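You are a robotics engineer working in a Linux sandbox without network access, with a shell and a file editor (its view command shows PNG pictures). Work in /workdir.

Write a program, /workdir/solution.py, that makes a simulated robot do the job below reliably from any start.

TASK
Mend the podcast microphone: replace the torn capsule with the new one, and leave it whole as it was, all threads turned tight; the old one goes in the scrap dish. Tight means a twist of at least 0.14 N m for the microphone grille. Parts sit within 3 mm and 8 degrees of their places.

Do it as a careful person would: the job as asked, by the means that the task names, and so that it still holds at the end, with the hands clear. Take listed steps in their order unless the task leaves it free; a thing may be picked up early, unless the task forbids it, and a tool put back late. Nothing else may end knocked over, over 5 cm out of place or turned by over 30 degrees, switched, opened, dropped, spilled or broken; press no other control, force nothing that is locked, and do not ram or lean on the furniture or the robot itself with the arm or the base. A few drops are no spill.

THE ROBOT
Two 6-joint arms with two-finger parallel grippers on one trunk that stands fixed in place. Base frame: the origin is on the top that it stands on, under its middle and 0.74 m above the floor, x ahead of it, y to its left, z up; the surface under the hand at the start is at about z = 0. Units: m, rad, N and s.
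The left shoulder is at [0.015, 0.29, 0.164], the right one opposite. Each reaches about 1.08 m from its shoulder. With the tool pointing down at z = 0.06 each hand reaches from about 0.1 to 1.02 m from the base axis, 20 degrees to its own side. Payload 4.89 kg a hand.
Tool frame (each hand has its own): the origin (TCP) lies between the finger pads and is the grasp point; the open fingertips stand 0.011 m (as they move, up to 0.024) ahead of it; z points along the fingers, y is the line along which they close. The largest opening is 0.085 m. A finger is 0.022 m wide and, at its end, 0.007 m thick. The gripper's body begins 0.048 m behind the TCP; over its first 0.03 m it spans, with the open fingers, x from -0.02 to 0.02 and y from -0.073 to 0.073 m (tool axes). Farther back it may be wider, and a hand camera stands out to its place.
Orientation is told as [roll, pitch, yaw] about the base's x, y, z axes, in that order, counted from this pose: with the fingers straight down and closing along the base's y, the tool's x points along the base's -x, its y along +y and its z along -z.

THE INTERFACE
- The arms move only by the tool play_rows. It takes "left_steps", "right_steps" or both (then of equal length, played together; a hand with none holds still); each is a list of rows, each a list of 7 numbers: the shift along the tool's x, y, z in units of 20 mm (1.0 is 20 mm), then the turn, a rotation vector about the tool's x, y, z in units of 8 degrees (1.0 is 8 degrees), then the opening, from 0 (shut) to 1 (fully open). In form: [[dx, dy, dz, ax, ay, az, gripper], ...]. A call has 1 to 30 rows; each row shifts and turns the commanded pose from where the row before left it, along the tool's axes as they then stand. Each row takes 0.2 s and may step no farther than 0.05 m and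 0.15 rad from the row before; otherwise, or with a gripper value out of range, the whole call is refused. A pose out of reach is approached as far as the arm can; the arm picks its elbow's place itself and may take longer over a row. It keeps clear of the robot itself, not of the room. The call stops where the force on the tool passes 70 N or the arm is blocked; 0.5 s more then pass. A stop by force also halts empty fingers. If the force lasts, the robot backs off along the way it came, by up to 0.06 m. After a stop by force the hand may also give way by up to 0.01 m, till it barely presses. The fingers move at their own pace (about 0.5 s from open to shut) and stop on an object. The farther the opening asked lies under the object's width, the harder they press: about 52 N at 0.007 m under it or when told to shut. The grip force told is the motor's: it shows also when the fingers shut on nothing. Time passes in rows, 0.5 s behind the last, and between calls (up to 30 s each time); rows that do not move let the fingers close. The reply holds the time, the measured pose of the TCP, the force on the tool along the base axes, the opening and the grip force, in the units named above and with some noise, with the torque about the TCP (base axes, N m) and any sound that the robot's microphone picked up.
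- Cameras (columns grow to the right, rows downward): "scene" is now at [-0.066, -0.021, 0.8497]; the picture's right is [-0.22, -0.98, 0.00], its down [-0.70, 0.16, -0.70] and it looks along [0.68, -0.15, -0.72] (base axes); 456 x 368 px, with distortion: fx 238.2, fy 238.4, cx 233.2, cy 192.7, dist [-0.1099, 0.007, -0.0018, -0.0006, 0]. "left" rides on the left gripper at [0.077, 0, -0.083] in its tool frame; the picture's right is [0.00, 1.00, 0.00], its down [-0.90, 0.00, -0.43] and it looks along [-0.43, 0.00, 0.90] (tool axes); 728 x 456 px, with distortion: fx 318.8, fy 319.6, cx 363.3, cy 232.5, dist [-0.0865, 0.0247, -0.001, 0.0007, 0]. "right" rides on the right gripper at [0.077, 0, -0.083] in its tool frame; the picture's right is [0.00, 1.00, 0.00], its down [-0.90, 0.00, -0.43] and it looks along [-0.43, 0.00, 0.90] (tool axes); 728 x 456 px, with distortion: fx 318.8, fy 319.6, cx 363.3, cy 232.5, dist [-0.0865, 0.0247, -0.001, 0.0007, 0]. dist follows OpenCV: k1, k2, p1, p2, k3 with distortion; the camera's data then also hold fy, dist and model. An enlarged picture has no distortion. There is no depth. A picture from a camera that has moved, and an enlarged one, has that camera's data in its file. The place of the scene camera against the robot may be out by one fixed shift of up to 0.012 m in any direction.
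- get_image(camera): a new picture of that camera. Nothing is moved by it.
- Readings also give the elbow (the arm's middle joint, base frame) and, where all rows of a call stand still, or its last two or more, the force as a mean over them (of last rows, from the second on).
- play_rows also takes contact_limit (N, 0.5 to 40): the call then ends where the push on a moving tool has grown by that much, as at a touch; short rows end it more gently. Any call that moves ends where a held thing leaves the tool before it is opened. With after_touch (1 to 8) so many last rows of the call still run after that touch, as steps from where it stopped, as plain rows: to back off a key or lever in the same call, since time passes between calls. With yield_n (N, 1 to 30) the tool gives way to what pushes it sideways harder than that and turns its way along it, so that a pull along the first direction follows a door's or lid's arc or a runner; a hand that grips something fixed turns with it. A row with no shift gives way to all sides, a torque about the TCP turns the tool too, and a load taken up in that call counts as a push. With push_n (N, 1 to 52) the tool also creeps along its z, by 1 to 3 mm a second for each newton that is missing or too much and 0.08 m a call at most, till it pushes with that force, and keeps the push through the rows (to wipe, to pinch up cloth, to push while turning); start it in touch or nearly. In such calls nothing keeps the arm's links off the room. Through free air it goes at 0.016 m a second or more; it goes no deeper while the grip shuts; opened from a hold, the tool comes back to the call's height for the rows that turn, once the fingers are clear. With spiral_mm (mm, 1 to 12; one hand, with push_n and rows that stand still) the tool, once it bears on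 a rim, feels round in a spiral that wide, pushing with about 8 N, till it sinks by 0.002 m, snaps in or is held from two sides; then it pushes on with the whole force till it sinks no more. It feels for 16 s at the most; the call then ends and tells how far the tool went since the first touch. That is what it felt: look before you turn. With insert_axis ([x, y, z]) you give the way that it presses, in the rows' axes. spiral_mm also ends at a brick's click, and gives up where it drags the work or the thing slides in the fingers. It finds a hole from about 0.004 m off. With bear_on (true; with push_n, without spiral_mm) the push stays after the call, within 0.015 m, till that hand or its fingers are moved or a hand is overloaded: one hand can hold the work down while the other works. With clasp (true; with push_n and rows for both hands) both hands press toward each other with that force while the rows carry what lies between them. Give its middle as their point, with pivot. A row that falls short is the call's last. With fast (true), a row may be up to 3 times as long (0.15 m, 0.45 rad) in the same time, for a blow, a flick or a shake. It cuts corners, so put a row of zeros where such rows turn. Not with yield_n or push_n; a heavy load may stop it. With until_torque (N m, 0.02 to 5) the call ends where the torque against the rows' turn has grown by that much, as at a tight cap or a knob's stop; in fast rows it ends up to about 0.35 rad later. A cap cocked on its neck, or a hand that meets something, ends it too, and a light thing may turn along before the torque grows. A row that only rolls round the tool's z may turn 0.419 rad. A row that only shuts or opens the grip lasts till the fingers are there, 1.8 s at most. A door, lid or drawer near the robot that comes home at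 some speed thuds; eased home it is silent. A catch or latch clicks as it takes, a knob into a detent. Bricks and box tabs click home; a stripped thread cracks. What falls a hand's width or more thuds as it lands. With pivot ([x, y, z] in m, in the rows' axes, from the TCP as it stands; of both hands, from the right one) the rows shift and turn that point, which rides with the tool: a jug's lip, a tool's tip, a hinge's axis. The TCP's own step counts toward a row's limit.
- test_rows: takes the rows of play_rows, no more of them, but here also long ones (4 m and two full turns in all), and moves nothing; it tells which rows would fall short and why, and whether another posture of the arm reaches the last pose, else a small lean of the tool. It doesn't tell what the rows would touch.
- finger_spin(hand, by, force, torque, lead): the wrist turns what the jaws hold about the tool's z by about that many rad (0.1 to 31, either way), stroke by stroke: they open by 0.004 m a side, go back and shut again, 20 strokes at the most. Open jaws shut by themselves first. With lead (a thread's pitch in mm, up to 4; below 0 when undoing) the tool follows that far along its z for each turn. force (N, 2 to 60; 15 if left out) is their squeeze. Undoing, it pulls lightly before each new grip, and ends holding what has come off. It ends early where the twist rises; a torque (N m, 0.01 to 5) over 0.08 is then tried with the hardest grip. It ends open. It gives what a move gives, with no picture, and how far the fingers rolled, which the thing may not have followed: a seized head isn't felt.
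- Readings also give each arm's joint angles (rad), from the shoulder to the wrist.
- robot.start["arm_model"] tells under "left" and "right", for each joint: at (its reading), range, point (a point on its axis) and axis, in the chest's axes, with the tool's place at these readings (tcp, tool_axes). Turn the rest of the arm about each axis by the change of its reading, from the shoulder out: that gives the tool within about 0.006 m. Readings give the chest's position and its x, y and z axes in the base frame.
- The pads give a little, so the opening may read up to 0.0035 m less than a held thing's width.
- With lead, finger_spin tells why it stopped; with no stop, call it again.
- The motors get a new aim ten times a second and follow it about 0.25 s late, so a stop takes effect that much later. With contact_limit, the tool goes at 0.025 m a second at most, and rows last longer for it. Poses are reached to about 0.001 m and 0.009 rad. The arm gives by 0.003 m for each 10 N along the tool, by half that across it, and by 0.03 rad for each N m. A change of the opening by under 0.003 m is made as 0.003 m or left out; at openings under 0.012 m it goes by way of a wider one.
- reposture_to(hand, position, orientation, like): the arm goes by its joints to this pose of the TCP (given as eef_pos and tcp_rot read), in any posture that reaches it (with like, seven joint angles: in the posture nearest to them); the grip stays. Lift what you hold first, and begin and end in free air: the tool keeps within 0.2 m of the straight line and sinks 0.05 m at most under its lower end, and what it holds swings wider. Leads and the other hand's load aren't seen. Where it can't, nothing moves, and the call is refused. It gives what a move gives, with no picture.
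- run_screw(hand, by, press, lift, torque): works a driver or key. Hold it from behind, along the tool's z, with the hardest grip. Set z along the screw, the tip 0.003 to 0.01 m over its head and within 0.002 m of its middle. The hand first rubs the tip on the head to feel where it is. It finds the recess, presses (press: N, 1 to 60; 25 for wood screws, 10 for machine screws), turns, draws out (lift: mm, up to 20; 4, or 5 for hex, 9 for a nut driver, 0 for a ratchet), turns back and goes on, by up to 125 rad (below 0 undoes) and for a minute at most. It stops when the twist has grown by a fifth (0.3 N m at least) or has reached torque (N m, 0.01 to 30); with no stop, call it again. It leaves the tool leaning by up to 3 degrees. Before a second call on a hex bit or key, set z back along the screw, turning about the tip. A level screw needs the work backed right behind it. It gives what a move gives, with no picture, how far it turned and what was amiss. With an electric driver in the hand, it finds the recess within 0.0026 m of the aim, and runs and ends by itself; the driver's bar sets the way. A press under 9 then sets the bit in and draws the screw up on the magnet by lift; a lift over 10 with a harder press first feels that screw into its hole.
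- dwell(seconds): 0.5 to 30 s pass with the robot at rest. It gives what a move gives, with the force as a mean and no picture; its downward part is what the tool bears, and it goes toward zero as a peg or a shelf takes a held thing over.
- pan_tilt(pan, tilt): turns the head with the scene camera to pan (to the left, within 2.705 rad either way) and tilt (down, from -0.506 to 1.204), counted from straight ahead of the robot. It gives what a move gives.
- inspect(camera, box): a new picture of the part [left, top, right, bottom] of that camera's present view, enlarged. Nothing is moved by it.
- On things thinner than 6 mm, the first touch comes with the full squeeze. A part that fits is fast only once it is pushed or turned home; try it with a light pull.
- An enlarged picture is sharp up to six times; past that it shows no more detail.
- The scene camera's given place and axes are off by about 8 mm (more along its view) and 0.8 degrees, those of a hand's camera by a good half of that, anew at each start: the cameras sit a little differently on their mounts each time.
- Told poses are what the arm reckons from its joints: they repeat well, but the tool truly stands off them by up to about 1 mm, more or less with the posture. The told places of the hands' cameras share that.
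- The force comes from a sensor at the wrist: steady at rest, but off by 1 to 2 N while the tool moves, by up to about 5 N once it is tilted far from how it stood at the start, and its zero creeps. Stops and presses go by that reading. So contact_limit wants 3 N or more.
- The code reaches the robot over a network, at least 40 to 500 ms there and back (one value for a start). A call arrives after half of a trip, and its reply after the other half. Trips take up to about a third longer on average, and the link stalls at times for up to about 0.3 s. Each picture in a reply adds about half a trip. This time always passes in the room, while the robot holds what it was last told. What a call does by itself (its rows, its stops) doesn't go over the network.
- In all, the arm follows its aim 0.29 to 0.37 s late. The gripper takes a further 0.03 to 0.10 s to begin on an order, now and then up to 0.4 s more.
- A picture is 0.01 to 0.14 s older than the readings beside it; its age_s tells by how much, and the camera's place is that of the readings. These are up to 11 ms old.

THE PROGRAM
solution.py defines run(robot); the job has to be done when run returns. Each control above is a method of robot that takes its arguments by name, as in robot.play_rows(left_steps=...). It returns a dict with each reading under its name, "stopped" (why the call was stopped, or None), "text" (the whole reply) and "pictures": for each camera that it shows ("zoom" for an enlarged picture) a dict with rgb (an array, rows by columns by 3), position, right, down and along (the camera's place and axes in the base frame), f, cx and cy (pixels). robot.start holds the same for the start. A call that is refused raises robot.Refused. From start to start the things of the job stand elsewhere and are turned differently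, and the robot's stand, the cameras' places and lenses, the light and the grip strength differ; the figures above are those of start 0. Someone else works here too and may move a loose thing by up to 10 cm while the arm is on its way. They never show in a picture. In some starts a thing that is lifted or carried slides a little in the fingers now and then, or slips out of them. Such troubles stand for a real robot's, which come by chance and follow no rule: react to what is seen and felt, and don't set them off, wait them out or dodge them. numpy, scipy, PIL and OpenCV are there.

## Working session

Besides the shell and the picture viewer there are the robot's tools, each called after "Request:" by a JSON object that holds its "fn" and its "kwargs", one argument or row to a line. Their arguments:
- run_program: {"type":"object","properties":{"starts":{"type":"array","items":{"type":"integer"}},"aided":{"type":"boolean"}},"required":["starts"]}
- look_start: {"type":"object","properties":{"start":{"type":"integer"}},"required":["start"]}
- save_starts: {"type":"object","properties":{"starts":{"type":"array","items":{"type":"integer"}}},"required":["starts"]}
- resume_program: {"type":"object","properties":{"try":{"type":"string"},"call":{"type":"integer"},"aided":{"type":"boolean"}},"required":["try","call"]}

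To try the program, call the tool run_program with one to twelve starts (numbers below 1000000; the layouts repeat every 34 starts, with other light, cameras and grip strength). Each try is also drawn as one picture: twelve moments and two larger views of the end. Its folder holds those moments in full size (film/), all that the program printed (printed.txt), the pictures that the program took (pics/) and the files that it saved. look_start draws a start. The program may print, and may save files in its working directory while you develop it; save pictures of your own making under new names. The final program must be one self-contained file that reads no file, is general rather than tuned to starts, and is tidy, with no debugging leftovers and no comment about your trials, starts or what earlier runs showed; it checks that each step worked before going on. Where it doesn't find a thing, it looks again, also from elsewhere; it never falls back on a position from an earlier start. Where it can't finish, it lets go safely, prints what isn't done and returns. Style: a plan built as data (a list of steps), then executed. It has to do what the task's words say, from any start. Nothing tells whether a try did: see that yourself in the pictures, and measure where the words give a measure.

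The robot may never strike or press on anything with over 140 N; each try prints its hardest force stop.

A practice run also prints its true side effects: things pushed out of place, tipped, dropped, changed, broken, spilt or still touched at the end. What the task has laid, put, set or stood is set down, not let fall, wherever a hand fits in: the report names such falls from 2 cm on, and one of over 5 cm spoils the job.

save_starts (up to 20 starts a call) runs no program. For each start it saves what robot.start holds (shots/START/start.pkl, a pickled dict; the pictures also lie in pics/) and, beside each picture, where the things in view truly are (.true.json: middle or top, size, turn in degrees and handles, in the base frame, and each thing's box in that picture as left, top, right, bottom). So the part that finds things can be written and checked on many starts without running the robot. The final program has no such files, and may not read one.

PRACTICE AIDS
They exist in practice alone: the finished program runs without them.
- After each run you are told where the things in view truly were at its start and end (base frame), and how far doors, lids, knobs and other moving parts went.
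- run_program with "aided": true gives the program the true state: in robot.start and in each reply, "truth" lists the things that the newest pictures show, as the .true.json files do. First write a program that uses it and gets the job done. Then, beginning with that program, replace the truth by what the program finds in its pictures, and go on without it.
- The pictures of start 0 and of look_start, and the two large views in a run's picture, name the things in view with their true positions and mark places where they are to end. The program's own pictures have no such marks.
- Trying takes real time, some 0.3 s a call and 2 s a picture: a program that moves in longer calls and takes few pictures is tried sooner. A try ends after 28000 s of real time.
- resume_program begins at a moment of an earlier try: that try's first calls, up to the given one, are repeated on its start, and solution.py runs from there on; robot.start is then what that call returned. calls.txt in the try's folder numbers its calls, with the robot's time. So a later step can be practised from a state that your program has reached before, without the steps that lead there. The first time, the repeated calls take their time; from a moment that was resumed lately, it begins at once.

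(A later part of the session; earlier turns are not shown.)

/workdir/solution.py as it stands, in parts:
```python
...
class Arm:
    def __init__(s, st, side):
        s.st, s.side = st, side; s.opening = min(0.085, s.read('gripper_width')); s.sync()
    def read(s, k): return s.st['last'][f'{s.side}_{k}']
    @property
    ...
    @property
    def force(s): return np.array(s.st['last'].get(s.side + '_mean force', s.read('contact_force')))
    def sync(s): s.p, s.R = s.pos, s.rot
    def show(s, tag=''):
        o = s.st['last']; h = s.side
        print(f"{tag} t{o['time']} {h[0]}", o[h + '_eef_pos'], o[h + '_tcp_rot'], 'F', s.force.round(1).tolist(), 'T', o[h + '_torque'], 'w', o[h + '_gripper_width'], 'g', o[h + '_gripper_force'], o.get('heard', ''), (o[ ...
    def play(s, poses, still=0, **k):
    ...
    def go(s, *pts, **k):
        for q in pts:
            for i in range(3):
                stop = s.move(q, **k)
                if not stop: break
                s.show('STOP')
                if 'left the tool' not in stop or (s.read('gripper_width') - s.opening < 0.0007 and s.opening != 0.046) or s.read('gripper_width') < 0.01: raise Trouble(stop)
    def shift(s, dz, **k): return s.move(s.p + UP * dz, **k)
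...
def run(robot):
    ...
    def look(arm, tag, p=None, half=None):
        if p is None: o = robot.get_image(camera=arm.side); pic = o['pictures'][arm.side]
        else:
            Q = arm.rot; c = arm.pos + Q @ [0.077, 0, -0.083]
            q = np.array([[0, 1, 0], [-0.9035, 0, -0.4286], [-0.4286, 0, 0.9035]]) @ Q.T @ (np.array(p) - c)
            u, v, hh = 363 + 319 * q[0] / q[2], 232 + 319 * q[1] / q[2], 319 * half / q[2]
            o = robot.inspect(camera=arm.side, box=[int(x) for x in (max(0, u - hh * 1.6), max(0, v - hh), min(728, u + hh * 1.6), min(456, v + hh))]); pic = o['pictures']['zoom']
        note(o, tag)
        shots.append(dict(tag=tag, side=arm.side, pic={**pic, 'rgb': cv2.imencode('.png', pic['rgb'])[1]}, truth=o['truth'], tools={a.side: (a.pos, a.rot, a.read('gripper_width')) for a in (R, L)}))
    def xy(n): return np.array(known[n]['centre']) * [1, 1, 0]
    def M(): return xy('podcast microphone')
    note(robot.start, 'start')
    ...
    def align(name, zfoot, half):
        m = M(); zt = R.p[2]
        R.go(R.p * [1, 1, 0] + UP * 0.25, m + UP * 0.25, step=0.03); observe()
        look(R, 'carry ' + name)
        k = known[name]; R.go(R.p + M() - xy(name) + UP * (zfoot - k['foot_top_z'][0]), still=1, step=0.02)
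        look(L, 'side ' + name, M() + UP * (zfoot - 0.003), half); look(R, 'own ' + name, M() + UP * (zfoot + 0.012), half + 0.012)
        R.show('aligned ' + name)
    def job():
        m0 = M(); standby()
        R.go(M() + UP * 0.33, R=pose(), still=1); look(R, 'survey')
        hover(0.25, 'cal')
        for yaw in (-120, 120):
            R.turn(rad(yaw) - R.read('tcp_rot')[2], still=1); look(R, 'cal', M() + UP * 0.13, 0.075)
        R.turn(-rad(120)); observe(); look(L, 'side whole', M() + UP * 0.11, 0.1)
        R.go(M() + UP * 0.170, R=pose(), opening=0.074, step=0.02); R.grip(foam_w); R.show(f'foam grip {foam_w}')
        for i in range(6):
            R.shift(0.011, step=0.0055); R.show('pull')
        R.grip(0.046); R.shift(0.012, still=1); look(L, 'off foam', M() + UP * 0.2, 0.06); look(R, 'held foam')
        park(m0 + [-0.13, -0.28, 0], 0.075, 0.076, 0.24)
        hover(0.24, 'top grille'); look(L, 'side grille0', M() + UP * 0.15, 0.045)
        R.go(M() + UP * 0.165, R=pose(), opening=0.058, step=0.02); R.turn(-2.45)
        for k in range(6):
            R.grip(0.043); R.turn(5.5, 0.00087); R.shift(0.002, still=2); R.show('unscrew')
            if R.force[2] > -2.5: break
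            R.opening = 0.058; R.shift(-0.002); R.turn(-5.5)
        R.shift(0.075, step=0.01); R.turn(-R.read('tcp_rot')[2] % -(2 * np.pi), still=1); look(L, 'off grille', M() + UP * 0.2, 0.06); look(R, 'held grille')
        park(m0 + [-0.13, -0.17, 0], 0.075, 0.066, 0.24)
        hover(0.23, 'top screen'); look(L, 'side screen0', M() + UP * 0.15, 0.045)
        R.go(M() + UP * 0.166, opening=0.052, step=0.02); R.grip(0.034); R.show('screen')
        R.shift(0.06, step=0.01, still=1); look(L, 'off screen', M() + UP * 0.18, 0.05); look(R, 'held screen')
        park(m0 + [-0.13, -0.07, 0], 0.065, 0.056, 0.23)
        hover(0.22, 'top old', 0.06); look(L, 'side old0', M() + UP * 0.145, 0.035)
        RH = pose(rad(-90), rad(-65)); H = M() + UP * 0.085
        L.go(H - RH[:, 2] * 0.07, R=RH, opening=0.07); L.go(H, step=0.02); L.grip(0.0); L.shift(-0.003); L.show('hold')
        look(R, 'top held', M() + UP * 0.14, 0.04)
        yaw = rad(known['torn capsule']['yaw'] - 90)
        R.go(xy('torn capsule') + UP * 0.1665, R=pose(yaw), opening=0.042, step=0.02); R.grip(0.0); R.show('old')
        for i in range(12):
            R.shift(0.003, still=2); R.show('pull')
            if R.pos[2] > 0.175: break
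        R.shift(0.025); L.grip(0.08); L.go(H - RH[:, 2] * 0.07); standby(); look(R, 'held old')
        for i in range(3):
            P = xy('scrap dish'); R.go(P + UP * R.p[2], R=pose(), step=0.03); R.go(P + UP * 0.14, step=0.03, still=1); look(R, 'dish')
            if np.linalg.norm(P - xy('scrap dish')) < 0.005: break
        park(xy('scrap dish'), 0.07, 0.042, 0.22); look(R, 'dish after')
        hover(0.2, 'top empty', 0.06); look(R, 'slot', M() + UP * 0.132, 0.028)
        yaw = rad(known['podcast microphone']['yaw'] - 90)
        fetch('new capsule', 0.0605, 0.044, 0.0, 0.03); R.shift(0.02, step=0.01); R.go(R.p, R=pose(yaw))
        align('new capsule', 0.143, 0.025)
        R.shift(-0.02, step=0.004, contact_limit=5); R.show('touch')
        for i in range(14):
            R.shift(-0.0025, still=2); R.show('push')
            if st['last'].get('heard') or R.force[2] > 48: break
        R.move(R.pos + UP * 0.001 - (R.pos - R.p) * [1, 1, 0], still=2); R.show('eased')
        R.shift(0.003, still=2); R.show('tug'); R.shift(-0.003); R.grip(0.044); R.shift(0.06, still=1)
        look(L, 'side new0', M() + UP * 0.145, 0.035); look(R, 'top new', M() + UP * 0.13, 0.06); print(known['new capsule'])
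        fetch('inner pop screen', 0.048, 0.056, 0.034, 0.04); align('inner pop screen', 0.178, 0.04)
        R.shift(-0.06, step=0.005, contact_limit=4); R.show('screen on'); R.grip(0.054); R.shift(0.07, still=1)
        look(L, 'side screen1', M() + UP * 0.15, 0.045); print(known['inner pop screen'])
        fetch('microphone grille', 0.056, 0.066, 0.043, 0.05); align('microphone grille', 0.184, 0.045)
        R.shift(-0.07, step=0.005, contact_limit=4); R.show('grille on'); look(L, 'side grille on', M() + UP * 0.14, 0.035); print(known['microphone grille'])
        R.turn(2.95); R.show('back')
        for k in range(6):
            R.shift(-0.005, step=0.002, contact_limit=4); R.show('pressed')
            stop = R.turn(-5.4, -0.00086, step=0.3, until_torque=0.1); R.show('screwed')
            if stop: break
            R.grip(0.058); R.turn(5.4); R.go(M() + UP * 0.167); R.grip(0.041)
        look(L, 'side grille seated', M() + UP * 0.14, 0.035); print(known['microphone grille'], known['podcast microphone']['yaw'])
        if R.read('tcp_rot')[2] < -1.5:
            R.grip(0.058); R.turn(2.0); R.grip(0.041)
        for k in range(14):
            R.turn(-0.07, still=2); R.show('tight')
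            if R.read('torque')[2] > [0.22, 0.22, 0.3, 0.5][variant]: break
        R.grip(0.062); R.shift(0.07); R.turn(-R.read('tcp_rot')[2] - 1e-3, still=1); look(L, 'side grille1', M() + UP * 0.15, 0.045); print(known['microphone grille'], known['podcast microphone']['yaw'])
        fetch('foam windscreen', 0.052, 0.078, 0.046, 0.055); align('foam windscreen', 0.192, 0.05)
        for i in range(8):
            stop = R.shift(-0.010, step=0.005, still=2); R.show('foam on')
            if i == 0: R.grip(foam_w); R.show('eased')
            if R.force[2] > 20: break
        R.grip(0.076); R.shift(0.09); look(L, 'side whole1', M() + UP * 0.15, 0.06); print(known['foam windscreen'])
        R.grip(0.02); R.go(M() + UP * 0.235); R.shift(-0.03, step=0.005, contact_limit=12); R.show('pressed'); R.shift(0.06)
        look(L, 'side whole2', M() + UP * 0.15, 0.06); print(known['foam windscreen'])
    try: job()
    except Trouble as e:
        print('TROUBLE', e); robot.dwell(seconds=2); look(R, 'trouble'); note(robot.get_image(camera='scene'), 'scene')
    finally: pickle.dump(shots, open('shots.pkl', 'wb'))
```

```bash
cd /workdir; cat > dev/a2.py <<'EOF'
import numpy as np, cv2, pickle, time
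from scipy.spatial.transform import Rotation
DOWN = np.diag([-1.0, 1.0, -1.0]); UP = np.array([0, 0, 1.0]); FLAT = np.array([1, 1, 0.0])
def pose(yaw=0.0, pitch=0.0, roll=0.0): return Rotation.from_euler('xyz', [roll, pitch, yaw]).as_matrix() @ DOWN
rad = np.radians
class Trouble(Exception): pass
class Lost(Exception): pass
class Arm:
    def __init__(s, st, side):
        s.st, s.side = st, side; s.opening = min(0.085, s.read('gripper_width')); s.sync(); s.load = None
    def read(s, k): return s.st['last'][f'{s.side}_{k}']
    @property
    def pos(s): return np.array(s.read('eef_pos'))
    @property
    def rot(s): r, p, y = s.read('tcp_rot'); return pose(y, p, r)
    @property
    def force(s): return np.array(s.st['last'].get(s.side + '_mean force', s.read('contact_force')))
    def sync(s): s.p, s.R = s.pos, s.rot
    def show(s, tag=''):
        o = s.st['last']; h = s.side
        print(f"{tag} t{o['time']} {h[0]}", o[h + '_eef_pos'], o[h + '_tcp_rot'], 'F', s.force.round(1).tolist(), 'T', o[h + '_torque'], 'w', o[h + '_gripper_width'], 'g', o[h + '_gripper_force'], o.get('heard', ''), (o['stopped'] or '')[11:70])
    def play(s, poses, still=0, **k):
        rows, p, R = [], s.p, s.R
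        for q, Q in poses:
            rows.append([*(R.T @ (q - p) / 0.02), *(Rotation.from_matrix(R.T @ Q).as_rotvec() / rad(8)), s.opening / 0.085]); p, R = q, Q
        rows += [[0] * 6 + [s.opening / 0.085]] * still
        rows = np.array(rows).tolist()
        for i in range(0, len(rows), 30):
            o = s.st['last'] = s.st['robot'].play_rows(**{s.side + '_steps': rows[i:i + 30]}, **k)
            if o.get('heard'): s.show('HEARD')
            if o['stopped']:
                s.sync(); return o['stopped']
        s.p, s.R = p, R
    def line(s, p0, R0, p1, R1, step):
        rv = Rotation.from_matrix(R0.T @ R1).as_rotvec()
        n = max(1, int(np.ceil(max(np.linalg.norm(p1 - p0) / step, np.linalg.norm(rv) / 0.14))))
        return [(p0 + (p1 - p0) * i / n, R0 @ Rotation.from_rotvec(rv * i / n).as_matrix()) for i in range(1, n + 1)]
    def move(s, *pts, R=None, step=0.04, opening=None, still=0, **k):
        if opening is not None: s.opening = opening
        poses, p, Q = [], s.p, s.R
        for q in pts:
            q = np.array(q, float); poses += s.line(p, Q, q, Q if R is None else R, step); p, Q = poses[-1]
        return s.play(poses, still, **k)
    def go(s, *pts, **k):
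        for q in pts:
            for i in range(3):
                stop = s.move(q, **k)
                if stop: s.show('STOP')
                if stop and 'left the tool' not in stop: raise Trouble(stop)
                if s.load: s.st['check'](stop)
                if not stop: break
    def settle(s, p, R=None, **k):
        R = s.R if R is None else R
        s.go(p, R=R, still=1, **k)
        e, a = np.linalg.norm(s.pos - p), Rotation.from_matrix(s.rot @ R.T).magnitude()
        if e > 0.0006 or a > 0.006:
            s.sync(); s.go(p, R=R, still=1); print('   settle', round(e, 4), round(a, 4), '->', round(np.linalg.norm(s.pos - p), 4), round(Rotation.from_matrix(s.rot @ R.T).magnitude(), 4))
    def shift(s, dz, **k): return s.move(s.p + UP * dz, **k)
    def grip(s, w): s.opening = w; return s.play([], 1)
    def turn(s, a, dz=0, step=0.4, still=0, about=None, **k):
        n = int(np.ceil(abs(a) / step)); c = s.p if about is None else about; Q = [Rotation.from_rotvec(UP * a * i / n).as_matrix() for i in range(n + 1)]
        return s.play([(c + Q[i] @ (s.p - c) + UP * dz * i / n, Q[i] @ s.R) for i in range(1, n + 1)], still, **k)

FOAM, GRILLE, SCREEN, OLD, NEW, MIC, DISH = 'foam windscreen', 'microphone grille', 'inner pop screen', 'torn capsule', 'new capsule', 'podcast microphone', 'scrap dish'
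#            seat foot, TCP over foot, open, hold, top under it
PART = {FOAM: (0.132, 0.038, 0.076, 0.046, 0.186), GRILLE: (0.120, 0.045, 0.062, 0.042, 0.178), SCREEN: (0.128, 0.038, 0.054, 0.034, 0.172)}
def run(robot):
    st = {'robot': robot, 'last': robot.start}
    R, L = Arm(st, 'right'), Arm(st, 'left')
    known = {}; shots = []
    def note(o, tag):
        for t in o['truth']:
            if 'centre' not in t or 'size' not in t: continue
            k = known.get(t['name'])
            if k is None or np.abs(np.subtract(k['centre'], t['centre'])).max() > 0.0015 or abs(k['tilt'] - t['tilt']) > 1 or abs(k['yaw'] - t['yaw']) > 3:
                print('      truth', tag, st['last']['time'], t['name'], t['centre'], t['yaw'], t['tilt'])
            known[t['name']] = t
    def look(arm, tag, p=None, half=None):
        if p is None: o = robot.get_image(camera=arm.side); pic = o['pictures'][arm.side]
        else:
            Q = arm.rot; c = arm.pos + Q @ [0.077, 0, -0.083]
            q = np.array([[0, 1, 0], [-0.9035, 0, -0.4286], [-0.4286, 0, 0.9035]]) @ Q.T @ (np.array(p) - c)
            u, v, hh = 363 + 319 * q[0] / q[2], 232 + 319 * q[1] / q[2], 319 * half / q[2]
            o = robot.inspect(camera=arm.side, box=[int(x) for x in (max(0, u - hh * 1.6), max(0, v - hh), min(728, u + hh * 1.6), min(456, v + hh))]); pic = o['pictures']['zoom']
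        note(o, tag)
        shots.append(dict(tag=tag, side=arm.side, pic={**pic, 'rgb': cv2.imencode('.png', pic['rgb'])[1]}, truth=o['truth'], known=dict(known), tools={a.side: (a.pos, a.rot, a.read('gripper_width')) for a in (R, L)}))
    def scene(tag): note(robot.get_image(camera='scene'), 'scene ' + tag)
    def check(stop):
        if R.load == FOAM:
            if stop or R.read('gripper_force') < 0.8:
                look(R, 'foam check')
                if np.linalg.norm(known[FOAM]['centre'] - R.pos) > 0.03: raise Lost()
        elif R.read('gripper_width') < max(R.opening + 0.002, 0.02): raise Lost()
    st['check'] = check
    def xy(n): return np.array(known[n]['centre']) * FLAT
    def M(): return xy(MIC)
    def on_mic(n): return np.linalg.norm(xy(n) - M()) < 0.008 and known[n]['centre'][2] > 0.14
    note(robot.start, 'start'); scene('start')
    RO = pose(rad(-90), rad(-55))
    def observe():
        p = M() + [0, 0.25, 0.165] - RO @ [0.077, 0, -0.083]
        if np.linalg.norm(p - L.p) > 0.012: L.go(p, R=RO, opening=0.085, still=1)
    def standby(): L.go(M() + [-0.06, 0.38, 0.33], R=RO)
    def hover(z, tag, half=0.07, Q=pose(), **k):
        for i in range(3):
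            m = M(); R.settle(m + UP * z, R=Q, **k); look(R, tag, m + UP * 0.13, half)
            if np.linalg.norm(M() - m) < 0.005: return
    def fetch(name):
        foot, over, opening, hold, under = PART[name]
        for i in range(3):
            P = xy(name); R.go(P + UP * R.p[2], R=pose(), opening=opening); R.settle(P + UP * (0.01 + over + 0.07))
            look(R, 'fetch ' + name, known[name]['centre'], 0.05)
            if np.linalg.norm(xy(name) - P) < 0.005: break
        if known[name]['tilt'] > 10: raise Trouble(name + ' lies')
        R.go(xy(name) + UP * (known[name]['foot_top_z'][0] + over), step=0.02); R.grip(hold); R.load = name; R.show('gripped ' + name)
    def free(name):
        foot, over, opening, hold, under = PART[name]
        hover(under + 0.055, 'top ' + name, opening=opening); look(L, 'side on ' + name, M() + UP * 0.15, 0.055)
        R.go(M() + UP * (known[name]['foot_top_z'][0] + over), step=0.02)
        if name == FOAM:
            R.grip(0.055); R.show('foam grip')
            for i in range(3):
                R.shift(0.021, step=0.0055); R.show('pull')
            R.grip(0.046)
        elif name == GRILLE:
            R.turn(-2.45)
            for k in range(7):
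                R.grip(hold); R.turn(5.5, 0.00087); R.shift(0.002, still=2); R.show('unscrew')
                if R.force[2] > -2.5: break
                R.opening = 0.058; R.shift(-0.002); R.turn(-5.5)
        else: R.grip(hold); R.show('screen')
        R.load = name
        R.go(M() + UP * (under + over + 0.014), step=0.012); look(L, 'off ' + name, M() + UP * (under + 0.01), 0.055)
        if name == GRILLE: R.turn(-R.read('tcp_rot')[2] % -(2 * np.pi))
    def take_off(name, spot):
        foot, over, opening, hold, under = PART[name]
        free(name)
        R.go(spot + UP * R.p[2], R=pose(), step=0.03); R.go(spot + UP * (0.01 + over + 0.02), step=0.03)
        look(R, 'held ' + name, R.pos + UP * -0.005, 0.05)
        R.shift(-0.045, step=0.01, contact_limit=3); R.show('parked'); R.load = None
        R.grip(opening); R.go(spot + UP * 0.24, R=pose())
    def align(name, zfoot, half, Q=pose()):
        m = M(); R.go(R.p * FLAT + UP * 0.245, R=Q, step=0.03); R.go(m + UP * 0.245, step=0.03); observe()
        look(R, 'carry ' + name)
        k = known[name]; R.settle(R.pos + M() - xy(name) + UP * (zfoot - k['foot_top_z'][0]), step=0.02)
        look(L, 'side ' + name, M() + UP * (zfoot - 0.003), half); look(R, 'own ' + name, M() + UP * (zfoot + 0.005), half + 0.012)
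        R.show('aligned ' + name); R.load = None
    def survey():
        standby(); R.settle(M() + UP * 0.33, R=pose()); look(R, 'survey')
        hover(0.25, 'cal')
        for yaw in (-120, 120):
            R.turn(rad(yaw) - R.read('tcp_rot')[2], still=1); look(R, 'cal', M() + UP * 0.13, 0.075)
        R.turn(-rad(120)); observe(); look(L, 'side whole', M() + UP * 0.11, 0.1)
    def scrap():
        if on_mic(OLD):
            hover(0.22, 'top old', 0.06, opening=0.042); look(L, 'side old0', M() + UP * 0.145, 0.035)
            RH = pose(rad(-80), rad(-55)); H = M() + UP * 0.08 - RH[:, 2] * FLAT * 0.005
            L.go(H - RH[:, 2] * 0.07, R=RH, opening=0.07); L.go(H, step=0.02); L.grip(0.0); L.shift(-0.003); L.show('hold')
            look(R, 'top held', M() + UP * 0.14, 0.04)
            yaw = rad(known[OLD]['yaw'] - 90)
            R.go(xy(OLD) + UP * 0.1675, R=pose(yaw), opening=0.04, step=0.02); R.grip(0.0); R.show('old')
            for i in range(12):
                R.shift(0.004, still=2); R.show('pull')
                if R.pos[2] > 0.176: break
            R.shift(0.02); L.grip(0.075); L.go(H - RH[:, 2] * 0.07); observe()
        else: raise Trouble('old is down')
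        R.load = OLD
        RD = pose(rad(115), rad(30)); print('lean', RD[:, 2])
        for i in range(3):
            P = xy(DISH); R.go(P + UP * R.p[2], step=0.03); look(R, 'dish')
            if np.linalg.norm(P - xy(DISH)) < 0.005: break
        tip = P + [0.006, -0.012, 0.014]
        R.go(tip + UP * 0.1 - RD[:, 2] * 0.0385, R=RD, step=0.03); R.go(tip + UP * 0.02 - RD[:, 2] * 0.0385, step=0.03); look(R, 'dish near')
        R.shift(-0.035, step=0.01, contact_limit=3); R.show('scrapped'); R.load = None
        R.grip(0.038); R.go(R.p - RD[:, 2] * 0.02 + UP * 0.02); R.go(P + UP * 0.22, R=pose()); look(R, 'dish after')
    def plug():
        standby()
        hover(0.2, 'top empty', 0.06, opening=0.044); look(R, 'slot', M() + UP * 0.132, 0.028)
        yaw = rad(known[MIC]['yaw'] - 90); RC = pose(0, rad(-30))
        for i in range(3):
            P = xy(NEW); R.go(P + UP * 0.2, R=RC); R.settle(P + UP * 0.0515 - RC[:, 2] * 0.06)
            look(R, 'fetch new', known[NEW]['centre'], 0.03)
            if np.linalg.norm(xy(NEW) - P) < 0.005: break
        if known[NEW]['tilt'] > 10 or known[NEW]['centre'][2] < 0.04: raise Trouble('new lies')
        R.go(xy(NEW) + UP * 0.0515 - RC[:, 2] * 0.012, step=0.015); R.grip(0.0); R.show('gripped new'); R.load = NEW
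        R.go(R.p + UP * 0.02, step=0.01); look(R, 'held new', known[NEW]['centre'] + UP * 0.02, 0.03)
        align(NEW, 0.143, 0.025, pose(yaw, rad(-30)))
        R.shift(-0.02, step=0.004, contact_limit=5); R.show('touch'); look(L, 'side touch', M() + UP * 0.145, 0.03)
        for i in range(10):
            R.shift(-0.003, still=2); R.show('push')
            if st['last'].get('heard') or R.force[2] > 48: break
        R.move(R.pos + UP * 0.001 - (R.pos - R.p) * FLAT, still=2); R.show('eased')
        R.shift(0.002, still=2); R.show('tug'); R.shift(-0.002); R.grip(0.044); R.go(R.p - R.R[:, 2] * 0.04); R.go(M() + UP * 0.22, R=pose(), still=1)
        look(L, 'side new0', M() + UP * 0.145, 0.035); look(R, 'top new', M() + UP * 0.13, 0.06); print(known[NEW])
    def put_on(name):
        foot, over, opening, hold, under = PART[name]
        fetch(name); align(name, under + 0.006, 0.05)
        if name == FOAM:
            R.shift(-0.012, step=0.004); R.show('foam on'); R.grip(0.0555); R.show('eased')
            for i in range(4):
                R.move(R.p * FLAT + UP * max(R.p[2] - 0.02, foot + over - 0.006), step=0.005, still=2); R.show('foam on')
                if R.force[2] > 20 or R.p[2] < foot + over - 0.005: break
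        else:
            R.shift(-0.07, step=0.005, contact_limit=4); R.show(name + ' on')
        if name == GRILLE:
            look(L, 'side grille on', M() + UP * 0.14, 0.035); print(known[GRILLE])
            for k in range(7):
                R.shift(-0.005, step=0.002, contact_limit=4); R.show('pressed')
                a = -2.45 if k == 0 else -5.4
                stop = R.turn(a, a * 0.00016, step=0.3, until_torque=0.1, about=M()); R.show('screwed')
                if stop: break
                R.grip(0.058); R.turn(2.95 - R.read('tcp_rot')[2]); R.settle(M() + UP * 0.167, pose(2.95)); R.grip(0.041)
            if R.read('tcp_rot')[2] < -1.8:
                R.grip(0.058); R.turn(2.0); R.grip(0.041)
            for k in range(14):
                R.turn(-0.05, still=2); R.show('tight')
                if R.read('torque')[2] > 0.22 and k: break
            R.grip(opening); R.shift(0.07); R.turn(-R.read('tcp_rot')[2] - 1e-3, still=1)
        else: R.grip(opening); R.go(M() + UP * 0.24, still=1)
        look(L, 'side done ' + name, M() + UP * 0.15, 0.055); print(known[name], known[MIC]['yaw'])
    m0 = M()
    plan = [(survey,), (take_off, FOAM, m0 + [-0.14, -0.105, 0]), (take_off, GRILLE, m0 + [-0.14, 0, 0]), (take_off, SCREEN, m0 + [-0.14, 0.105, 0]), (scrap,), (plug,), (put_on, SCREEN), (put_on, GRILLE), (put_on, FOAM)]
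    events = []
    try:
        for f, *a in plan:
            for attempt in range(3):
                try: f(*a); scene(f.__name__); break
                except Lost:
                    name, R.load = R.load, None; R.show('LOST ' + name); at = R.pos; t = st['last']['time']
                    robot.dwell(seconds=2); R.opening = 0.07; R.go(R.p * FLAT + UP * 0.26, still=1); look(R, 'lost'); look(L, 'lost'); scene('lost')
                    events.append((f.__name__, name, t, at.tolist(), known[name]['centre'], known[name]['tilt']))
                    if f is take_off and not on_mic(name): break
    except Trouble as e:
        events.append(str(e)); robot.dwell(seconds=2); look(R, 'trouble'); scene('trouble')
    finally: pickle.dump(shots, open('shots.pkl', 'wb')); print('EVENTS', events)
EOF
cp dev/a2.py solution.py; python3 -c "
import numpy as np,sys; sys.path.insert(0,'dev'); import a2
print(a2.pose(np.radians(115),np.radians(30)), a2.pose(np.radians(115),np.radians(30))@[0.077,0,-0.083]); print(a2.pose(np.radians(-80),np.radians(-55))[:,2])"
```

```text
[[ 3.65998151e-01 -9.06307787e-01  2.11309131e-01]
 [-7.84885567e-01 -4.22618262e-01 -4.53153894e-01]
 [ 5.00000000e-01  2.77555756e-17 -8.66025404e-01]] [ 0.0106432  -0.02282442  0.11038011]
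[ 0.14224426 -0.80670728 -0.57357644]
```

Request:
{"fn": "run_program", "kwargs": {
  "starts": [23,24,7],
  "aided": true
}}

```text
start 23: the program ran to its end; ended at 41 s after 30 calls; force stops 1, the hardest at 70 N; side effects: mic body was pushed out of place; mic foam is still touched; picture: runs/013_start23/film.png
truly, at the start (base frame, m): foam windscreen middle [0.59, -0.065, 0.164], turned 90.0 degrees; new capsule middle [0.62, 0.135, 0.045], turned 90.0 degrees; microphone grille middle [0.59, -0.065, 0.153], turned 90.0 degrees; scrap dish top [0.61, -0.265, 0.014], turned 90.0 degrees; microphone leaflet middle [0.182, -0.11, 0.133], turned 83.0 degrees; podcast microphone tray middle [0.52, -0.065, 0.016], turned 90.0 degrees; podcast microphone middle [0.59, -0.065, 0.074], turned 90.0 degrees; scrap dish middle [0.61, -0.265, 0.021], turned 90.0 degrees
truly, at the end (base frame, m): foam windscreen middle [0.465, -0.17, 0.197], turned 95.0 degrees; new capsule middle [0.62, 0.135, 0.045], turned 90.0 degrees; microphone grille middle [0.576, -0.127, 0.153], turned 113.0 degrees; scrap dish top [0.61, -0.265, 0.014], turned 90.0 degrees; podcast microphone middle [0.576, -0.127, 0.074], turned 61.0 degrees; podcast microphone tray middle [0.52, -0.065, 0.016], turned 90.0 degrees; scrap dish middle [0.61, -0.265, 0.021], turned 90.0 degrees; microphone leaflet middle [0.182, -0.11, 0.133], turned 83.0 degrees
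      truth start 0.0 foam windscreen [0.59, -0.065, 0.164] 90.0 0
      truth start 0.0 new capsule [0.62, 0.135, 0.045] 90.0 0
      truth start 0.0 microphone grille [0.59, -0.065, 0.153] 90.0 0
      truth start 0.0 microphone leaflet [0.182, -0.11, 0.133] 83.0 0
      truth start 0.0 podcast microphone tray [0.52, -0.065, 0.016] 90.0 0
      truth start 0.0 podcast microphone [0.59, -0.065, 0.074] 90.0 0
      truth start 0.0 scrap dish [0.61, -0.265, 0.021] 90.0 0
foam grip t26.2 r [0.5902, -0.0646, 0.1708] [-0.002, -0.004, 0.005] F [-0.2, 0.6, 1.6] T [0.05, 0.03, 0.07] w 0.0576 g 8.7  
pull t27.9 r [0.5905, -0.0647, 0.1886] [-0.002, -0.004, -0.002] F [0.4, 0.6, -5.8] T [0.01, 0.03, -0.01] w 0.0576 g 8.6  
pull t29.6 r [0.5898, -0.0648, 0.2104] [-0.002, -0.004, -0.002] F [-0.2, -0.3, -1.8] T [0.03, 0.0, -0.02] w 0.0576 g 9.1  
pull t31.4 r [0.5902, -0.0648, 0.2318] [0.0, -0.005, -0.002] F [1.1, -0.5, -7.6] T [0.04, 0.05, -0.03] w 0.0576 g 8.1  
      truth off foam windscreen 33.8 foam windscreen [0.59, -0.065, 0.207] 90.0 0
STOP t37.6 r [0.4507, -0.1698, 0.2086] [-0.003, -0.016, 0.011] F [0.1, -0.2, 0.0] T [0.03, 0.02, 0.01] w 0.0473 g 9.9  row 4 (right hand): the force on the tool passed its limit 
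      truth trouble 37.6 foam windscreen [0.465, -0.17, 0.197] 95.0 69
      truth trouble 37.6 microphone grille [0.576, -0.127, 0.153] 113.0 0
      truth trouble 37.6 podcast microphone [0.576, -0.127, 0.074] 61.0 0
EVENTS ['stopped in row 4 (right hand): the force on the tool passed its limit at 70 N (the readings are from after the stop); the commanded pose is now the measured one']

start 24: the program ran to its end; ended at 296 s after 224 calls; force stops 0; side effects: none; picture: runs/013_start24/film.png
truly, at the start (base frame, m): foam windscreen middle [0.54, -0.065, 0.164], turned 90.0 degrees; new capsule middle [0.57, 0.135, 0.045], turned 90.0 degrees; microphone grille middle [0.54, -0.065, 0.153], turned 90.0 degrees; scrap dish top [0.56, -0.265, 0.014], turned 90.0 degrees; scrap dish middle [0.56, -0.265, 0.021], turned 90.0 degrees; podcast microphone middle [0.54, -0.065, 0.074], turned 90.0 degrees; podcast microphone tray middle [0.47, -0.065, 0.016], turned 90.0 degrees; microphone leaflet middle [0.182, 0.019, 0.133], turned 91.0 degrees
truly, at the end (base frame, m): foam windscreen middle [0.486, -0.188, 0.039], turned 49.0 degrees; microphone grille middle [0.541, -0.065, 0.153], turned 100.0 degrees; torn capsule middle [0.558, -0.261, 0.02], turned -156.0 degrees; scrap dish middle [0.56, -0.265, 0.021], turned 90.0 degrees; podcast microphone middle [0.541, -0.065, 0.074], turned 90.0 degrees; podcast microphone tray middle [0.47, -0.065, 0.016], turned 90.0 degrees; microphone leaflet middle [0.199, 0.019, 0.133], turned 87.0 degrees
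ize': [0.048, 0.048, 0.066], 'yaw': 99.0, 'tilt': 0, 'foot_top_z': [0.123, 0.189]}
pressed t223.4 r [0.5415, -0.0649, 0.1674] [0.001, 0.0, 0.002] F [0.7, 0.2, 0.3] T [0.05, 0.06, 0.01] w 0.0468 g 19.8  row 3 (right hand): the force on the tool changed by as muc
screwed t226.4 r [0.5408, -0.0652, 0.167] [0.0, 0.002, -2.45] F [1.7, 3.7, -2.1] T [0.04, 0.11, 0.04] w 0.0468 g 19.4  
   settle 0.0011 0.0035 -> 0.0004 0.0035
pressed t236.3 r [0.5409, -0.0648, 0.1675] [-0.002, 0.002, 2.948] F [0.6, -0.6, 0.3] T [0.09, 0.06, 0.01] w 0.0473 g 20.7  row 3 (right hand): the force on the tool changed by as muc
screwed t241.6 r [0.541, -0.0648, 0.1668] [-0.005, -0.002, -2.45] F [0.5, -0.2, -2.3] T [0.07, -0.01, -0.01] w 0.0473 g 20.5  
   settle 0.0013 0.01 -> 0.0009 0.0075
pressed t252.1 r [0.5418, -0.0651, 0.1671] [0.002, 0.002, 2.947] F [0.6, -0.3, 0.5] T [0.05, 0.07, 0.01] w 0.0476 g 20.6  row 3 (right hand): the force on the tool changed by as muc
screwed t258.2 r [0.5416, -0.0644, 0.1661] [0.004, 0.003, -2.454] F [1.1, -0.1, -2.5] T [0.04, 0.04, -0.02] w 0.0476 g 20.6  
   settle 0.0011 0.0028 -> 0.0006 0.007
pressed t268.7 r [0.5414, -0.065, 0.1668] [-0.007, 0.0, 2.95] F [0.4, -0.3, 0.1] T [0.04, 0.05, 0.0] w 0.0476 g 20.2  row 3 (right hand): the force on the tool changed by as muc
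screwed t273.9 r [0.5416, -0.0646, 0.166] [-0.005, -0.001, -2.416] F [0.4, -0.7, 0.3] T [0.06, 0.09, -0.16] w 0.0476 g 20.6  row 19 (right hand): the torque grew by the amount asked; t
tight t279.6 r [0.5414, -0.0648, 0.1661] [-0.009, 0.0, -0.456] F [0.7, -0.3, 0.3] T [0.01, 0.05, 0.18] w 0.0476 g 20.9  
tight t280.9 r [0.5414, -0.0649, 0.1661] [-0.007, 0.0, -0.508] F [0.6, -0.5, -0.0] T [0.05, 0.02, 0.17] w 0.0476 g 21.0  
tight t282.2 r [0.5415, -0.0649, 0.1661] [-0.007, 0.0, -0.555] F [0.5, -0.5, 0.1] T [0.04, 0.03, 0.2] w 0.0476 g 20.6  
tight t283.5 r [0.5415, -0.065, 0.1661] [-0.005, 0.0, -0.602] F [0.7, -0.9, 0.1] T [0.05, 0.0, 0.21] w 0.0476 g 21.4  
tight t284.7 r [0.5416, -0.0651, 0.1662] [-0.005, 0.0, -0.649] F [0.8, -1.0, 0.2] T [0.06, 0.06, 0.24] w 0.0476 g 20.9  
      truth side done microphone grille 288.6 microphone grille [0.541, -0.065, 0.153] 100.0 0
{'name': 'microphone grille', 'centre': [0.541, -0.065, 0.153], 'size': [0.048, 0.048, 0.066], 'yaw': 100.0, 'tilt': 0, 'foot_top_z': [0.12, 0.186]} 90.0
   settle 0.0001 0.007 -> 0.0002 0.002
EVENTS [('take_off', 'foam windscreen', 32.3, [0.4009, -0.1694, 0.2383], [0.486, -0.188, 0.039], 90), 'foam windscreen lies']

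start 7: the program ran to its end; ended at 199 s after 126 calls; force stops 0; side effects: mic body was pushed out of place; mic capsule is still touched; mic leaflet is still touched; picture: runs/013_start7/film.png
truly, at the start (base frame, m): foam windscreen middle [0.59, 0.035, 0.164], turned 90.0 degrees; new capsule middle [0.62, 0.235, 0.045], turned 90.0 degrees; microphone grille middle [0.59, 0.035, 0.153], turned 90.0 degrees; scrap dish top [0.61, -0.165, 0.014], turned 90.0 degrees; scrap dish middle [0.61, -0.165, 0.021], turned 90.0 degrees; podcast microphone middle [0.59, 0.035, 0.074], turned 90.0 degrees; podcast microphone tray middle [0.52, 0.035, 0.016], turned 90.0 degrees
truly, at the end (base frame, m): inner pop screen middle [0.451, 0.14, 0.035], turned 42.0 degrees; foam windscreen middle [0.484, -0.068, 0.042], turned 101.0 degrees; new capsule middle [0.62, 0.233, 0.209], turned 47.0 degrees; microphone grille middle [0.45, 0.035, 0.043], turned 105.0 degrees; torn capsule middle [0.608, -0.161, 0.02], turned -155.0 degrees; scrap dish top [0.61, -0.165, 0.014], turned 90.0 degrees; podcast microphone tray middle [0.52, 0.035, 0.016], turned 90.0 degrees; podcast microphone middle [0.571, -0.032, 0.074], turned 40.0 degrees
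e take_off 111.4 microphone grille [0.45, 0.035, 0.043] 105.0 0
   settle 0.001 0.0092 -> 0.0004 0.003
screen t118.9 r [0.5718, -0.0329, 0.1663] [-0.002, -0.002, 0.0] F [-0.3, -0.1, 0.7] T [-0.01, -0.04, 0.0] w 0.0385 g 21.4  
      truth off inner pop screen 120.8 inner pop screen [0.572, -0.033, 0.211] 43.0 0
      truth off inner pop screen 120.8 torn capsule [0.572, -0.033, 0.151] 42.0 0
      truth held inner pop screen 125.9 inner pop screen [0.451, 0.14, 0.054] 43.0 0
parked t128.3 r [0.4501, 0.1394, 0.0484] [-0.001, -0.002, 0.0] F [0.2, 0.4, 0.9] T [-0.03, 0.0, 0.0] w 0.0385 g 21.7  row 4 (right hand): the force on the tool changed by as muc
      truth scene take_off 131.5 inner pop screen [0.451, 0.14, 0.035] 43.0 0
   settle 0.0009 0.001 -> 0.0005 0.0022
hold t142.9 l [0.5718, -0.0289, 0.0819] [0.003, -0.969, -1.391] F [1.0, 2.3, 9.5] T [0.27, -0.3, 0.88] w 0.0465 g 55.0  
old t147.0 r [0.5718, -0.0318, 0.1675] [-0.005, 0.0, -0.857] F [-0.2, -0.1, 0.8] T [-0.01, 0.02, -0.02] w 0.0288 g 55.3  
pull t148.5 r [0.5714, -0.0322, 0.1676] [-0.007, 0.0, -0.864] F [-0.1, -0.2, -9.7] T [-0.01, -0.1, -0.24] w 0.0288 g 55.4  
HEARD t150.1 r [0.5717, -0.0318, 0.1762] [-0.005, -0.002, -0.857] F [-0.3, -0.3, -7.6] T [0.0, -0.02, 0.0] w 0.0288 g 55.7 pop 
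pull t150.1 r [0.5717, -0.0318, 0.1762] [-0.005, -0.002, -0.857] F [-0.3, -0.3, -7.6] T [0.0, -0.02, 0.0] w 0.0288 g 55.7 pop 
lean [ 0.21130913 -0.45315389 -0.8660254 ]
      truth dish 158.5 torn capsule [0.61, -0.166, 0.179] 41.0 1
      truth dish near 165.5 torn capsule [0.611, -0.168, 0.052] -155.0 30
scrapped t168.0 r [0.6077, -0.1607, 0.0484] [0.002, 0.527, 2.007] F [0.9, 1.0, 3.3] T [0.11, 0.18, -0.04] w 0.0288 g 55.5  row 4 (right hand): the force on the tool changed by as muc
      truth dish after 174.3 torn capsule [0.608, -0.161, 0.02] -155.0 90
   settle 0.0012 0.0028 -> 0.0009 0.0028
   settle 0.0006 0.0039 -> 0.0006 0.0039
gripped new t190.6 r [0.614, 0.2346, 0.0617] [0.005, -0.522, -0.002] F [-0.5, -0.0, 2.4] T [-0.01, 0.09, -0.01] w 0.0288 g 55.6  
      truth held new 192.1 new capsule [0.62, 0.235, 0.064] 90.0 0
STOP t194.9 r [0.6155, 0.237, 0.2262] [0.016, -0.517, -0.749] F [0.9, 0.4, 1.7] T [0.03, 0.22, -0.09] w 0.0288 g 55.7  row 7 (right hand): the arm was blocked (upper arm on somet
      truth trouble 194.9 new capsule [0.62, 0.233, 0.209] 47.0 1
EVENTS ['stopped in row 7 (right hand): the arm was blocked (upper arm on something outside); the commanded pose is now the measured one']
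```

```bash
cd /workdir; for s in 24 7; do echo == $s; cat runs/013_start$s/printed.txt | cut -c1-190 | grep -v "^{" | grep -v "truth start" | head -24; done; grep -E "hold|leaflet|touch|push|eased|tug|HEARD|scrapped|new" runs/013_start24/printed.txt | cut -c1-190
```

```text
== 24
   settle 0.0009 0.002 -> 0.001 0.002
      truth survey 6.8 microphone leaflet [0.2, 0.022, 0.134] 87.0 1
   settle 0.001 0.002 -> 0.001 0.002
      truth side whole 19.5 microphone leaflet [0.199, 0.019, 0.133] 87.0 0
foam grip t23.7 r [0.5403, -0.0649, 0.1708] [0.0, 0.002, 0.0] F [0.3, -1.2, 2.0] T [0.01, 0.02, 0.0] w 0.0572 g 6.2  
pull t25.2 r [0.5406, -0.0647, 0.1888] [0.0, 0.003, 0.0] F [1.7, 0.0, -10.1] T [0.06, 0.01, -0.03] w 0.0577 g 8.7  
pull t26.7 r [0.5405, -0.0649, 0.21] [0.0, 0.003, 0.0] F [1.4, 0.4, -8.6] T [0.03, -0.02, -0.03] w 0.0577 g 8.1  
pull t28.2 r [0.5405, -0.065, 0.2314] [0.002, 0.003, 0.002] F [-0.2, -1.1, -2.6] T [-0.07, 0.07, -0.03] w 0.0572 g 8.8  
      truth off foam windscreen 30.3 foam windscreen [0.541, -0.065, 0.216] 90.0 1
HEARD t32.3 r [0.4009, -0.1694, 0.2383] [0.002, 0.0, 0.003] F [0.6, -0.1, 0.1] T [0.0, 0.09, 0.0] w 0.0473 g 0.1 thud row 6 (right hand): the held thing left the tool; the comma
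STOP t32.3 r [0.4009, -0.1694, 0.2383] [0.002, 0.0, 0.003] F [0.6, -0.1, 0.1] T [0.0, 0.09, 0.0] w 0.0473 g 0.1 thud row 6 (right hand): the held thing left the tool; the comma
      truth foam check 32.3 foam windscreen [0.486, -0.188, 0.039] 49.0 90
LOST foam windscreen t32.3 r [0.4009, -0.1694, 0.2383] [0.002, 0.0, 0.003] F [0.6, -0.1, 0.1] T [0.0, 0.09, 0.0] w 0.0473 g 0.1 thud row 6 (right hand): the held thing left the tool; the com
   settle 0.0007 0.0036 -> 0.0008 0.0036
unscrew t49.3 r [0.5409, -0.0651, 0.1667] [-0.002, 0.002, 3.048] F [1.7, 3.6, -4.4] T [0.3, 0.05, -0.03] w 0.0473 g 20.6  
unscrew t59.5 r [0.5404, -0.0652, 0.1678] [-0.003, 0.0, 3.053] F [-1.0, 4.0, -3.9] T [0.04, 0.04, -0.02] w 0.0473 g 19.1  
unscrew t70.4 r [0.5409, -0.0652, 0.1694] [-0.003, 0.0, 3.052] F [2.1, 3.7, -4.3] T [0.03, 0.02, -0.05] w 0.0473 g 20.1  
unscrew t80.7 r [0.5408, -0.0653, 0.173] [0.0, 0.0, 3.047] F [0.5, -0.4, -0.6] T [0.06, 0.06, -0.02] w 0.0473 g 19.8  
      truth off microphone grille 82.5 inner pop screen [0.54, -0.065, 0.153] 89.0 0
      truth off microphone grille 82.5 microphone grille [0.541, -0.065, 0.226] -88.0 1
      truth held microphone grille 88.5 microphone grille [0.399, -0.066, 0.063] 98.0 1
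parked t90.5 r [0.4001, -0.0657, 0.0573] [0.0, -0.002, -0.002] F [0.3, -0.5, -0.4] T [0.06, 0.03, 0.02] w 0.0473 g 19.6  row 4 (right hand): the force on the tool changed by as muc
      truth scene take_off 93.3 microphone grille [0.399, -0.066, 0.043] 98.0 0
   settle 0.0011 0.002 -> 0.0007 0.0035
== 7
   settle 0.0007 0.0 -> 0.0006 0.0
      truth cal 9.6 microphone leaflet [0.204, -0.089, 0.133] 98.0 0
foam grip t27.5 r [0.5898, 0.0348, 0.171] [0.0, -0.002, 0.002] F [-0.4, 0.3, 1.9] T [0.06, 0.0, -0.08] w 0.0575 g 9.3  
pull t29.2 r [0.59, 0.0351, 0.1885] [0.0, -0.002, 0.002] F [0.1, 1.3, -12.1] T [-0.11, -0.04, -0.02] w 0.0575 g 10.1  
pull t30.9 r [0.5898, 0.0353, 0.2103] [0.002, -0.004, 0.002] F [0.5, 1.1, -9.6] T [-0.01, -0.02, -0.01] w 0.0575 g 9.2  
pull t32.6 r [0.5898, 0.0353, 0.2313] [0.002, -0.004, 0.002] F [0.0, 0.5, -7.5] T [-0.01, 0.0, -0.02] w 0.0575 g 9.6  
      truth off foam windscreen 34.9 foam windscreen [0.59, 0.036, 0.209] 91.0 0
      truth held foam windscreen 39.5 foam windscreen [0.46, -0.068, 0.053] 99.0 36
      truth held foam windscreen 39.5 microphone grille [0.572, -0.033, 0.153] 101.0 0
      truth held foam windscreen 39.5 podcast microphone [0.572, -0.033, 0.074] 42.0 0
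parked t41.2 r [0.4509, -0.0691, 0.0681] [0.007, -0.002, 0.002] F [-0.4, 0.2, -0.2] T [-0.03, -0.07, -0.01] w 0.0452 g 1.1  row 1 (right hand): the held thing left the tool; the comma
      truth scene take_off 44.4 foam windscreen [0.485, -0.068, 0.042] 101.0 0
unscrew t59.1 r [0.5721, -0.0326, 0.1666] [0.0, 0.002, 3.053] F [0.6, -0.0, -6.3] T [0.15, -0.03, 0.04] w 0.0473 g 27.4  
unscrew t72.2 r [0.572, -0.033, 0.1677] [0.0, 0.0, 3.051] F [1.0, 0.3, -8.8] T [0.03, -0.01, 0.03] w 0.0473 g 26.6  
unscrew t85.1 r [0.572, -0.0329, 0.1695] [0.002, -0.002, 3.049] F [0.5, 0.2, -4.8] T [-0.03, -0.02, 0.04] w 0.0473 g 26.6  
unscrew t96.5 r [0.572, -0.0326, 0.1728] [0.002, -0.003, 3.047] F [-0.0, 0.4, -0.6] T [-0.07, 0.04, -0.03] w 0.0473 g 27.0  
      truth off microphone grille 98.6 inner pop screen [0.572, -0.033, 0.153] 43.0 0
      truth off microphone grille 98.6 microphone grille [0.572, -0.033, 0.226] -80.0 0
      truth held microphone grille 105.5 microphone grille [0.45, 0.035, 0.063] 106.0 0
parked t108.0 r [0.4497, 0.0346, 0.057] [-0.005, 0.001, 0.002] F [-0.4, -0.3, 1.1] T [-0.01, -0.03, 0.04] w 0.0473 g 27.1  row 4 (right hand): the force on the tool changed by as muc
      truth scene take_off 111.4 microphone grille [0.45, 0.035, 0.043] 105.0 0
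   settle 0.001 0.0092 -> 0.0004 0.003
screen t118.9 r [0.5718, -0.0329, 0.1663] [-0.002, -0.002, 0.0] F [-0.3, -0.1, 0.7] T [-0.01, -0.04, 0.0] w 0.0385 g 21.4  
      truth off inner pop screen 120.8 inner pop screen [0.572, -0.033, 0.211] 43.0 0
      truth start 0.0 new capsule [0.57, 0.135, 0.045] 90.0 0
      truth start 0.0 microphone leaflet [0.182, 0.019, 0.133] 91.0 0
      truth survey 6.8 microphone leaflet [0.2, 0.022, 0.134] 87.0 1
      truth side whole 19.5 microphone leaflet [0.199, 0.019, 0.133] 87.0 0
HEARD t32.3 r [0.4009, -0.1694, 0.2383] [0.002, 0.0, 0.003] F [0.6, -0.1, 0.1] T [0.0, 0.09, 0.0] w 0.0473 g 0.1 thud row 6 (right hand): the held thing left the tool; the comma
hold t118.4 l [0.54, -0.0602, 0.0796] [0.003, -0.962, -1.4] F [-0.9, 3.1, 12.3] T [0.36, 0.34, -0.37] w 0.0463 g 34.6  
HEARD t123.5 r [0.5411, -0.0647, 0.1758] [0.0, -0.002, -0.002] F [0.3, -0.4, -2.7] T [0.03, 0.01, 0.0] w 0.0289 g 35.0 pop 
scrapped t139.4 r [0.5575, -0.2597, 0.0476] [0.0, 0.524, 2.0] F [0.6, -1.1, -0.5] T [0.13, 0.02, 0.04] w 0.0289 g 34.5  row 4 (right hand): the force on the tool changed by as muc
gripped new t159.2 r [0.5641, 0.1352, 0.0623] [0.005, -0.525, 0.002] F [-0.2, 1.3, -0.0] T [-0.17, -0.04, -0.05] w 0.0289 g 34.7  
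      truth held new 160.4 new capsule [0.57, 0.135, 0.064] 90.0 0
      truth carry new capsule 167.1 new capsule [0.546, -0.066, 0.227] 90.0 0
      truth side new capsule 170.0 new capsule [0.54, -0.064, 0.165] 90.0 1
aligned new capsule t170.0 r [0.5346, -0.0641, 0.1824] [-0.005, -0.525, -0.002] F [0.2, 0.8, -1.1] T [-0.09, -0.06, -0.02] w 0.0289 g 34.6  
touch t172.0 r [0.5348, -0.0644, 0.1695] [-0.004, -0.525, -0.003] F [0.3, 1.2, 1.1] T [-0.09, -0.01, -0.02] w 0.0289 g 35.4  row 5 (right hand): the force on the tool changed by as muc
      truth side touch 172.0 new capsule [0.541, -0.064, 0.152] 90.0 1
push t173.5 r [0.5349, -0.0644, 0.1693] [-0.002, -0.529, -0.003] F [-0.2, 0.6, 5.5] T [-0.09, -0.06, -0.02] w 0.0289 g 34.7  
push t174.8 r [0.5348, -0.0643, 0.1692] [-0.002, -0.532, -0.005] F [-1.8, -0.4, 11.8] T [-0.14, -0.04, -0.04] w 0.0289 g 34.8  
push t176.0 r [0.5349, -0.0643, 0.169] [-0.001, -0.536, -0.005] F [-2.0, -1.0, 17.7] T [-0.15, -0.07, -0.03] w 0.0289 g 35.1  
HEARD t177.3 r [0.5347, -0.0647, 0.1674] [-0.004, -0.537, -0.005] F [-3.4, -2.0, 20.2] T [-0.22, -0.16, -0.08] w 0.0289 g 34.7 snap 
push t177.3 r [0.5347, -0.0647, 0.1674] [-0.004, -0.537, -0.005] F [-3.4, -2.0, 20.2] T [-0.22, -0.16, -0.08] w 0.0289 g 34.7 snap 
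eased t178.6 r [0.5348, -0.0647, 0.1675] [-0.004, -0.527, -0.005] F [-0.0, 1.2, -2.1] T [-0.15, -0.11, -0.14] w 0.0289 g 34.7  
tug t179.9 r [0.5349, -0.0647, 0.1676] [-0.005, -0.523, -0.005] F [-0.8, 1.8, -8.8] T [-0.14, -0.04, -0.15] w 0.0289 g 35.0  
{'name': 'new capsule', 'centre': [0.541, -0.065, 0.151], 'size': [0.029, 0.012, 0.043], 'yaw': 90.0, 'tilt': 0, 'foot_top_z': [0.129, 0.172]}
```

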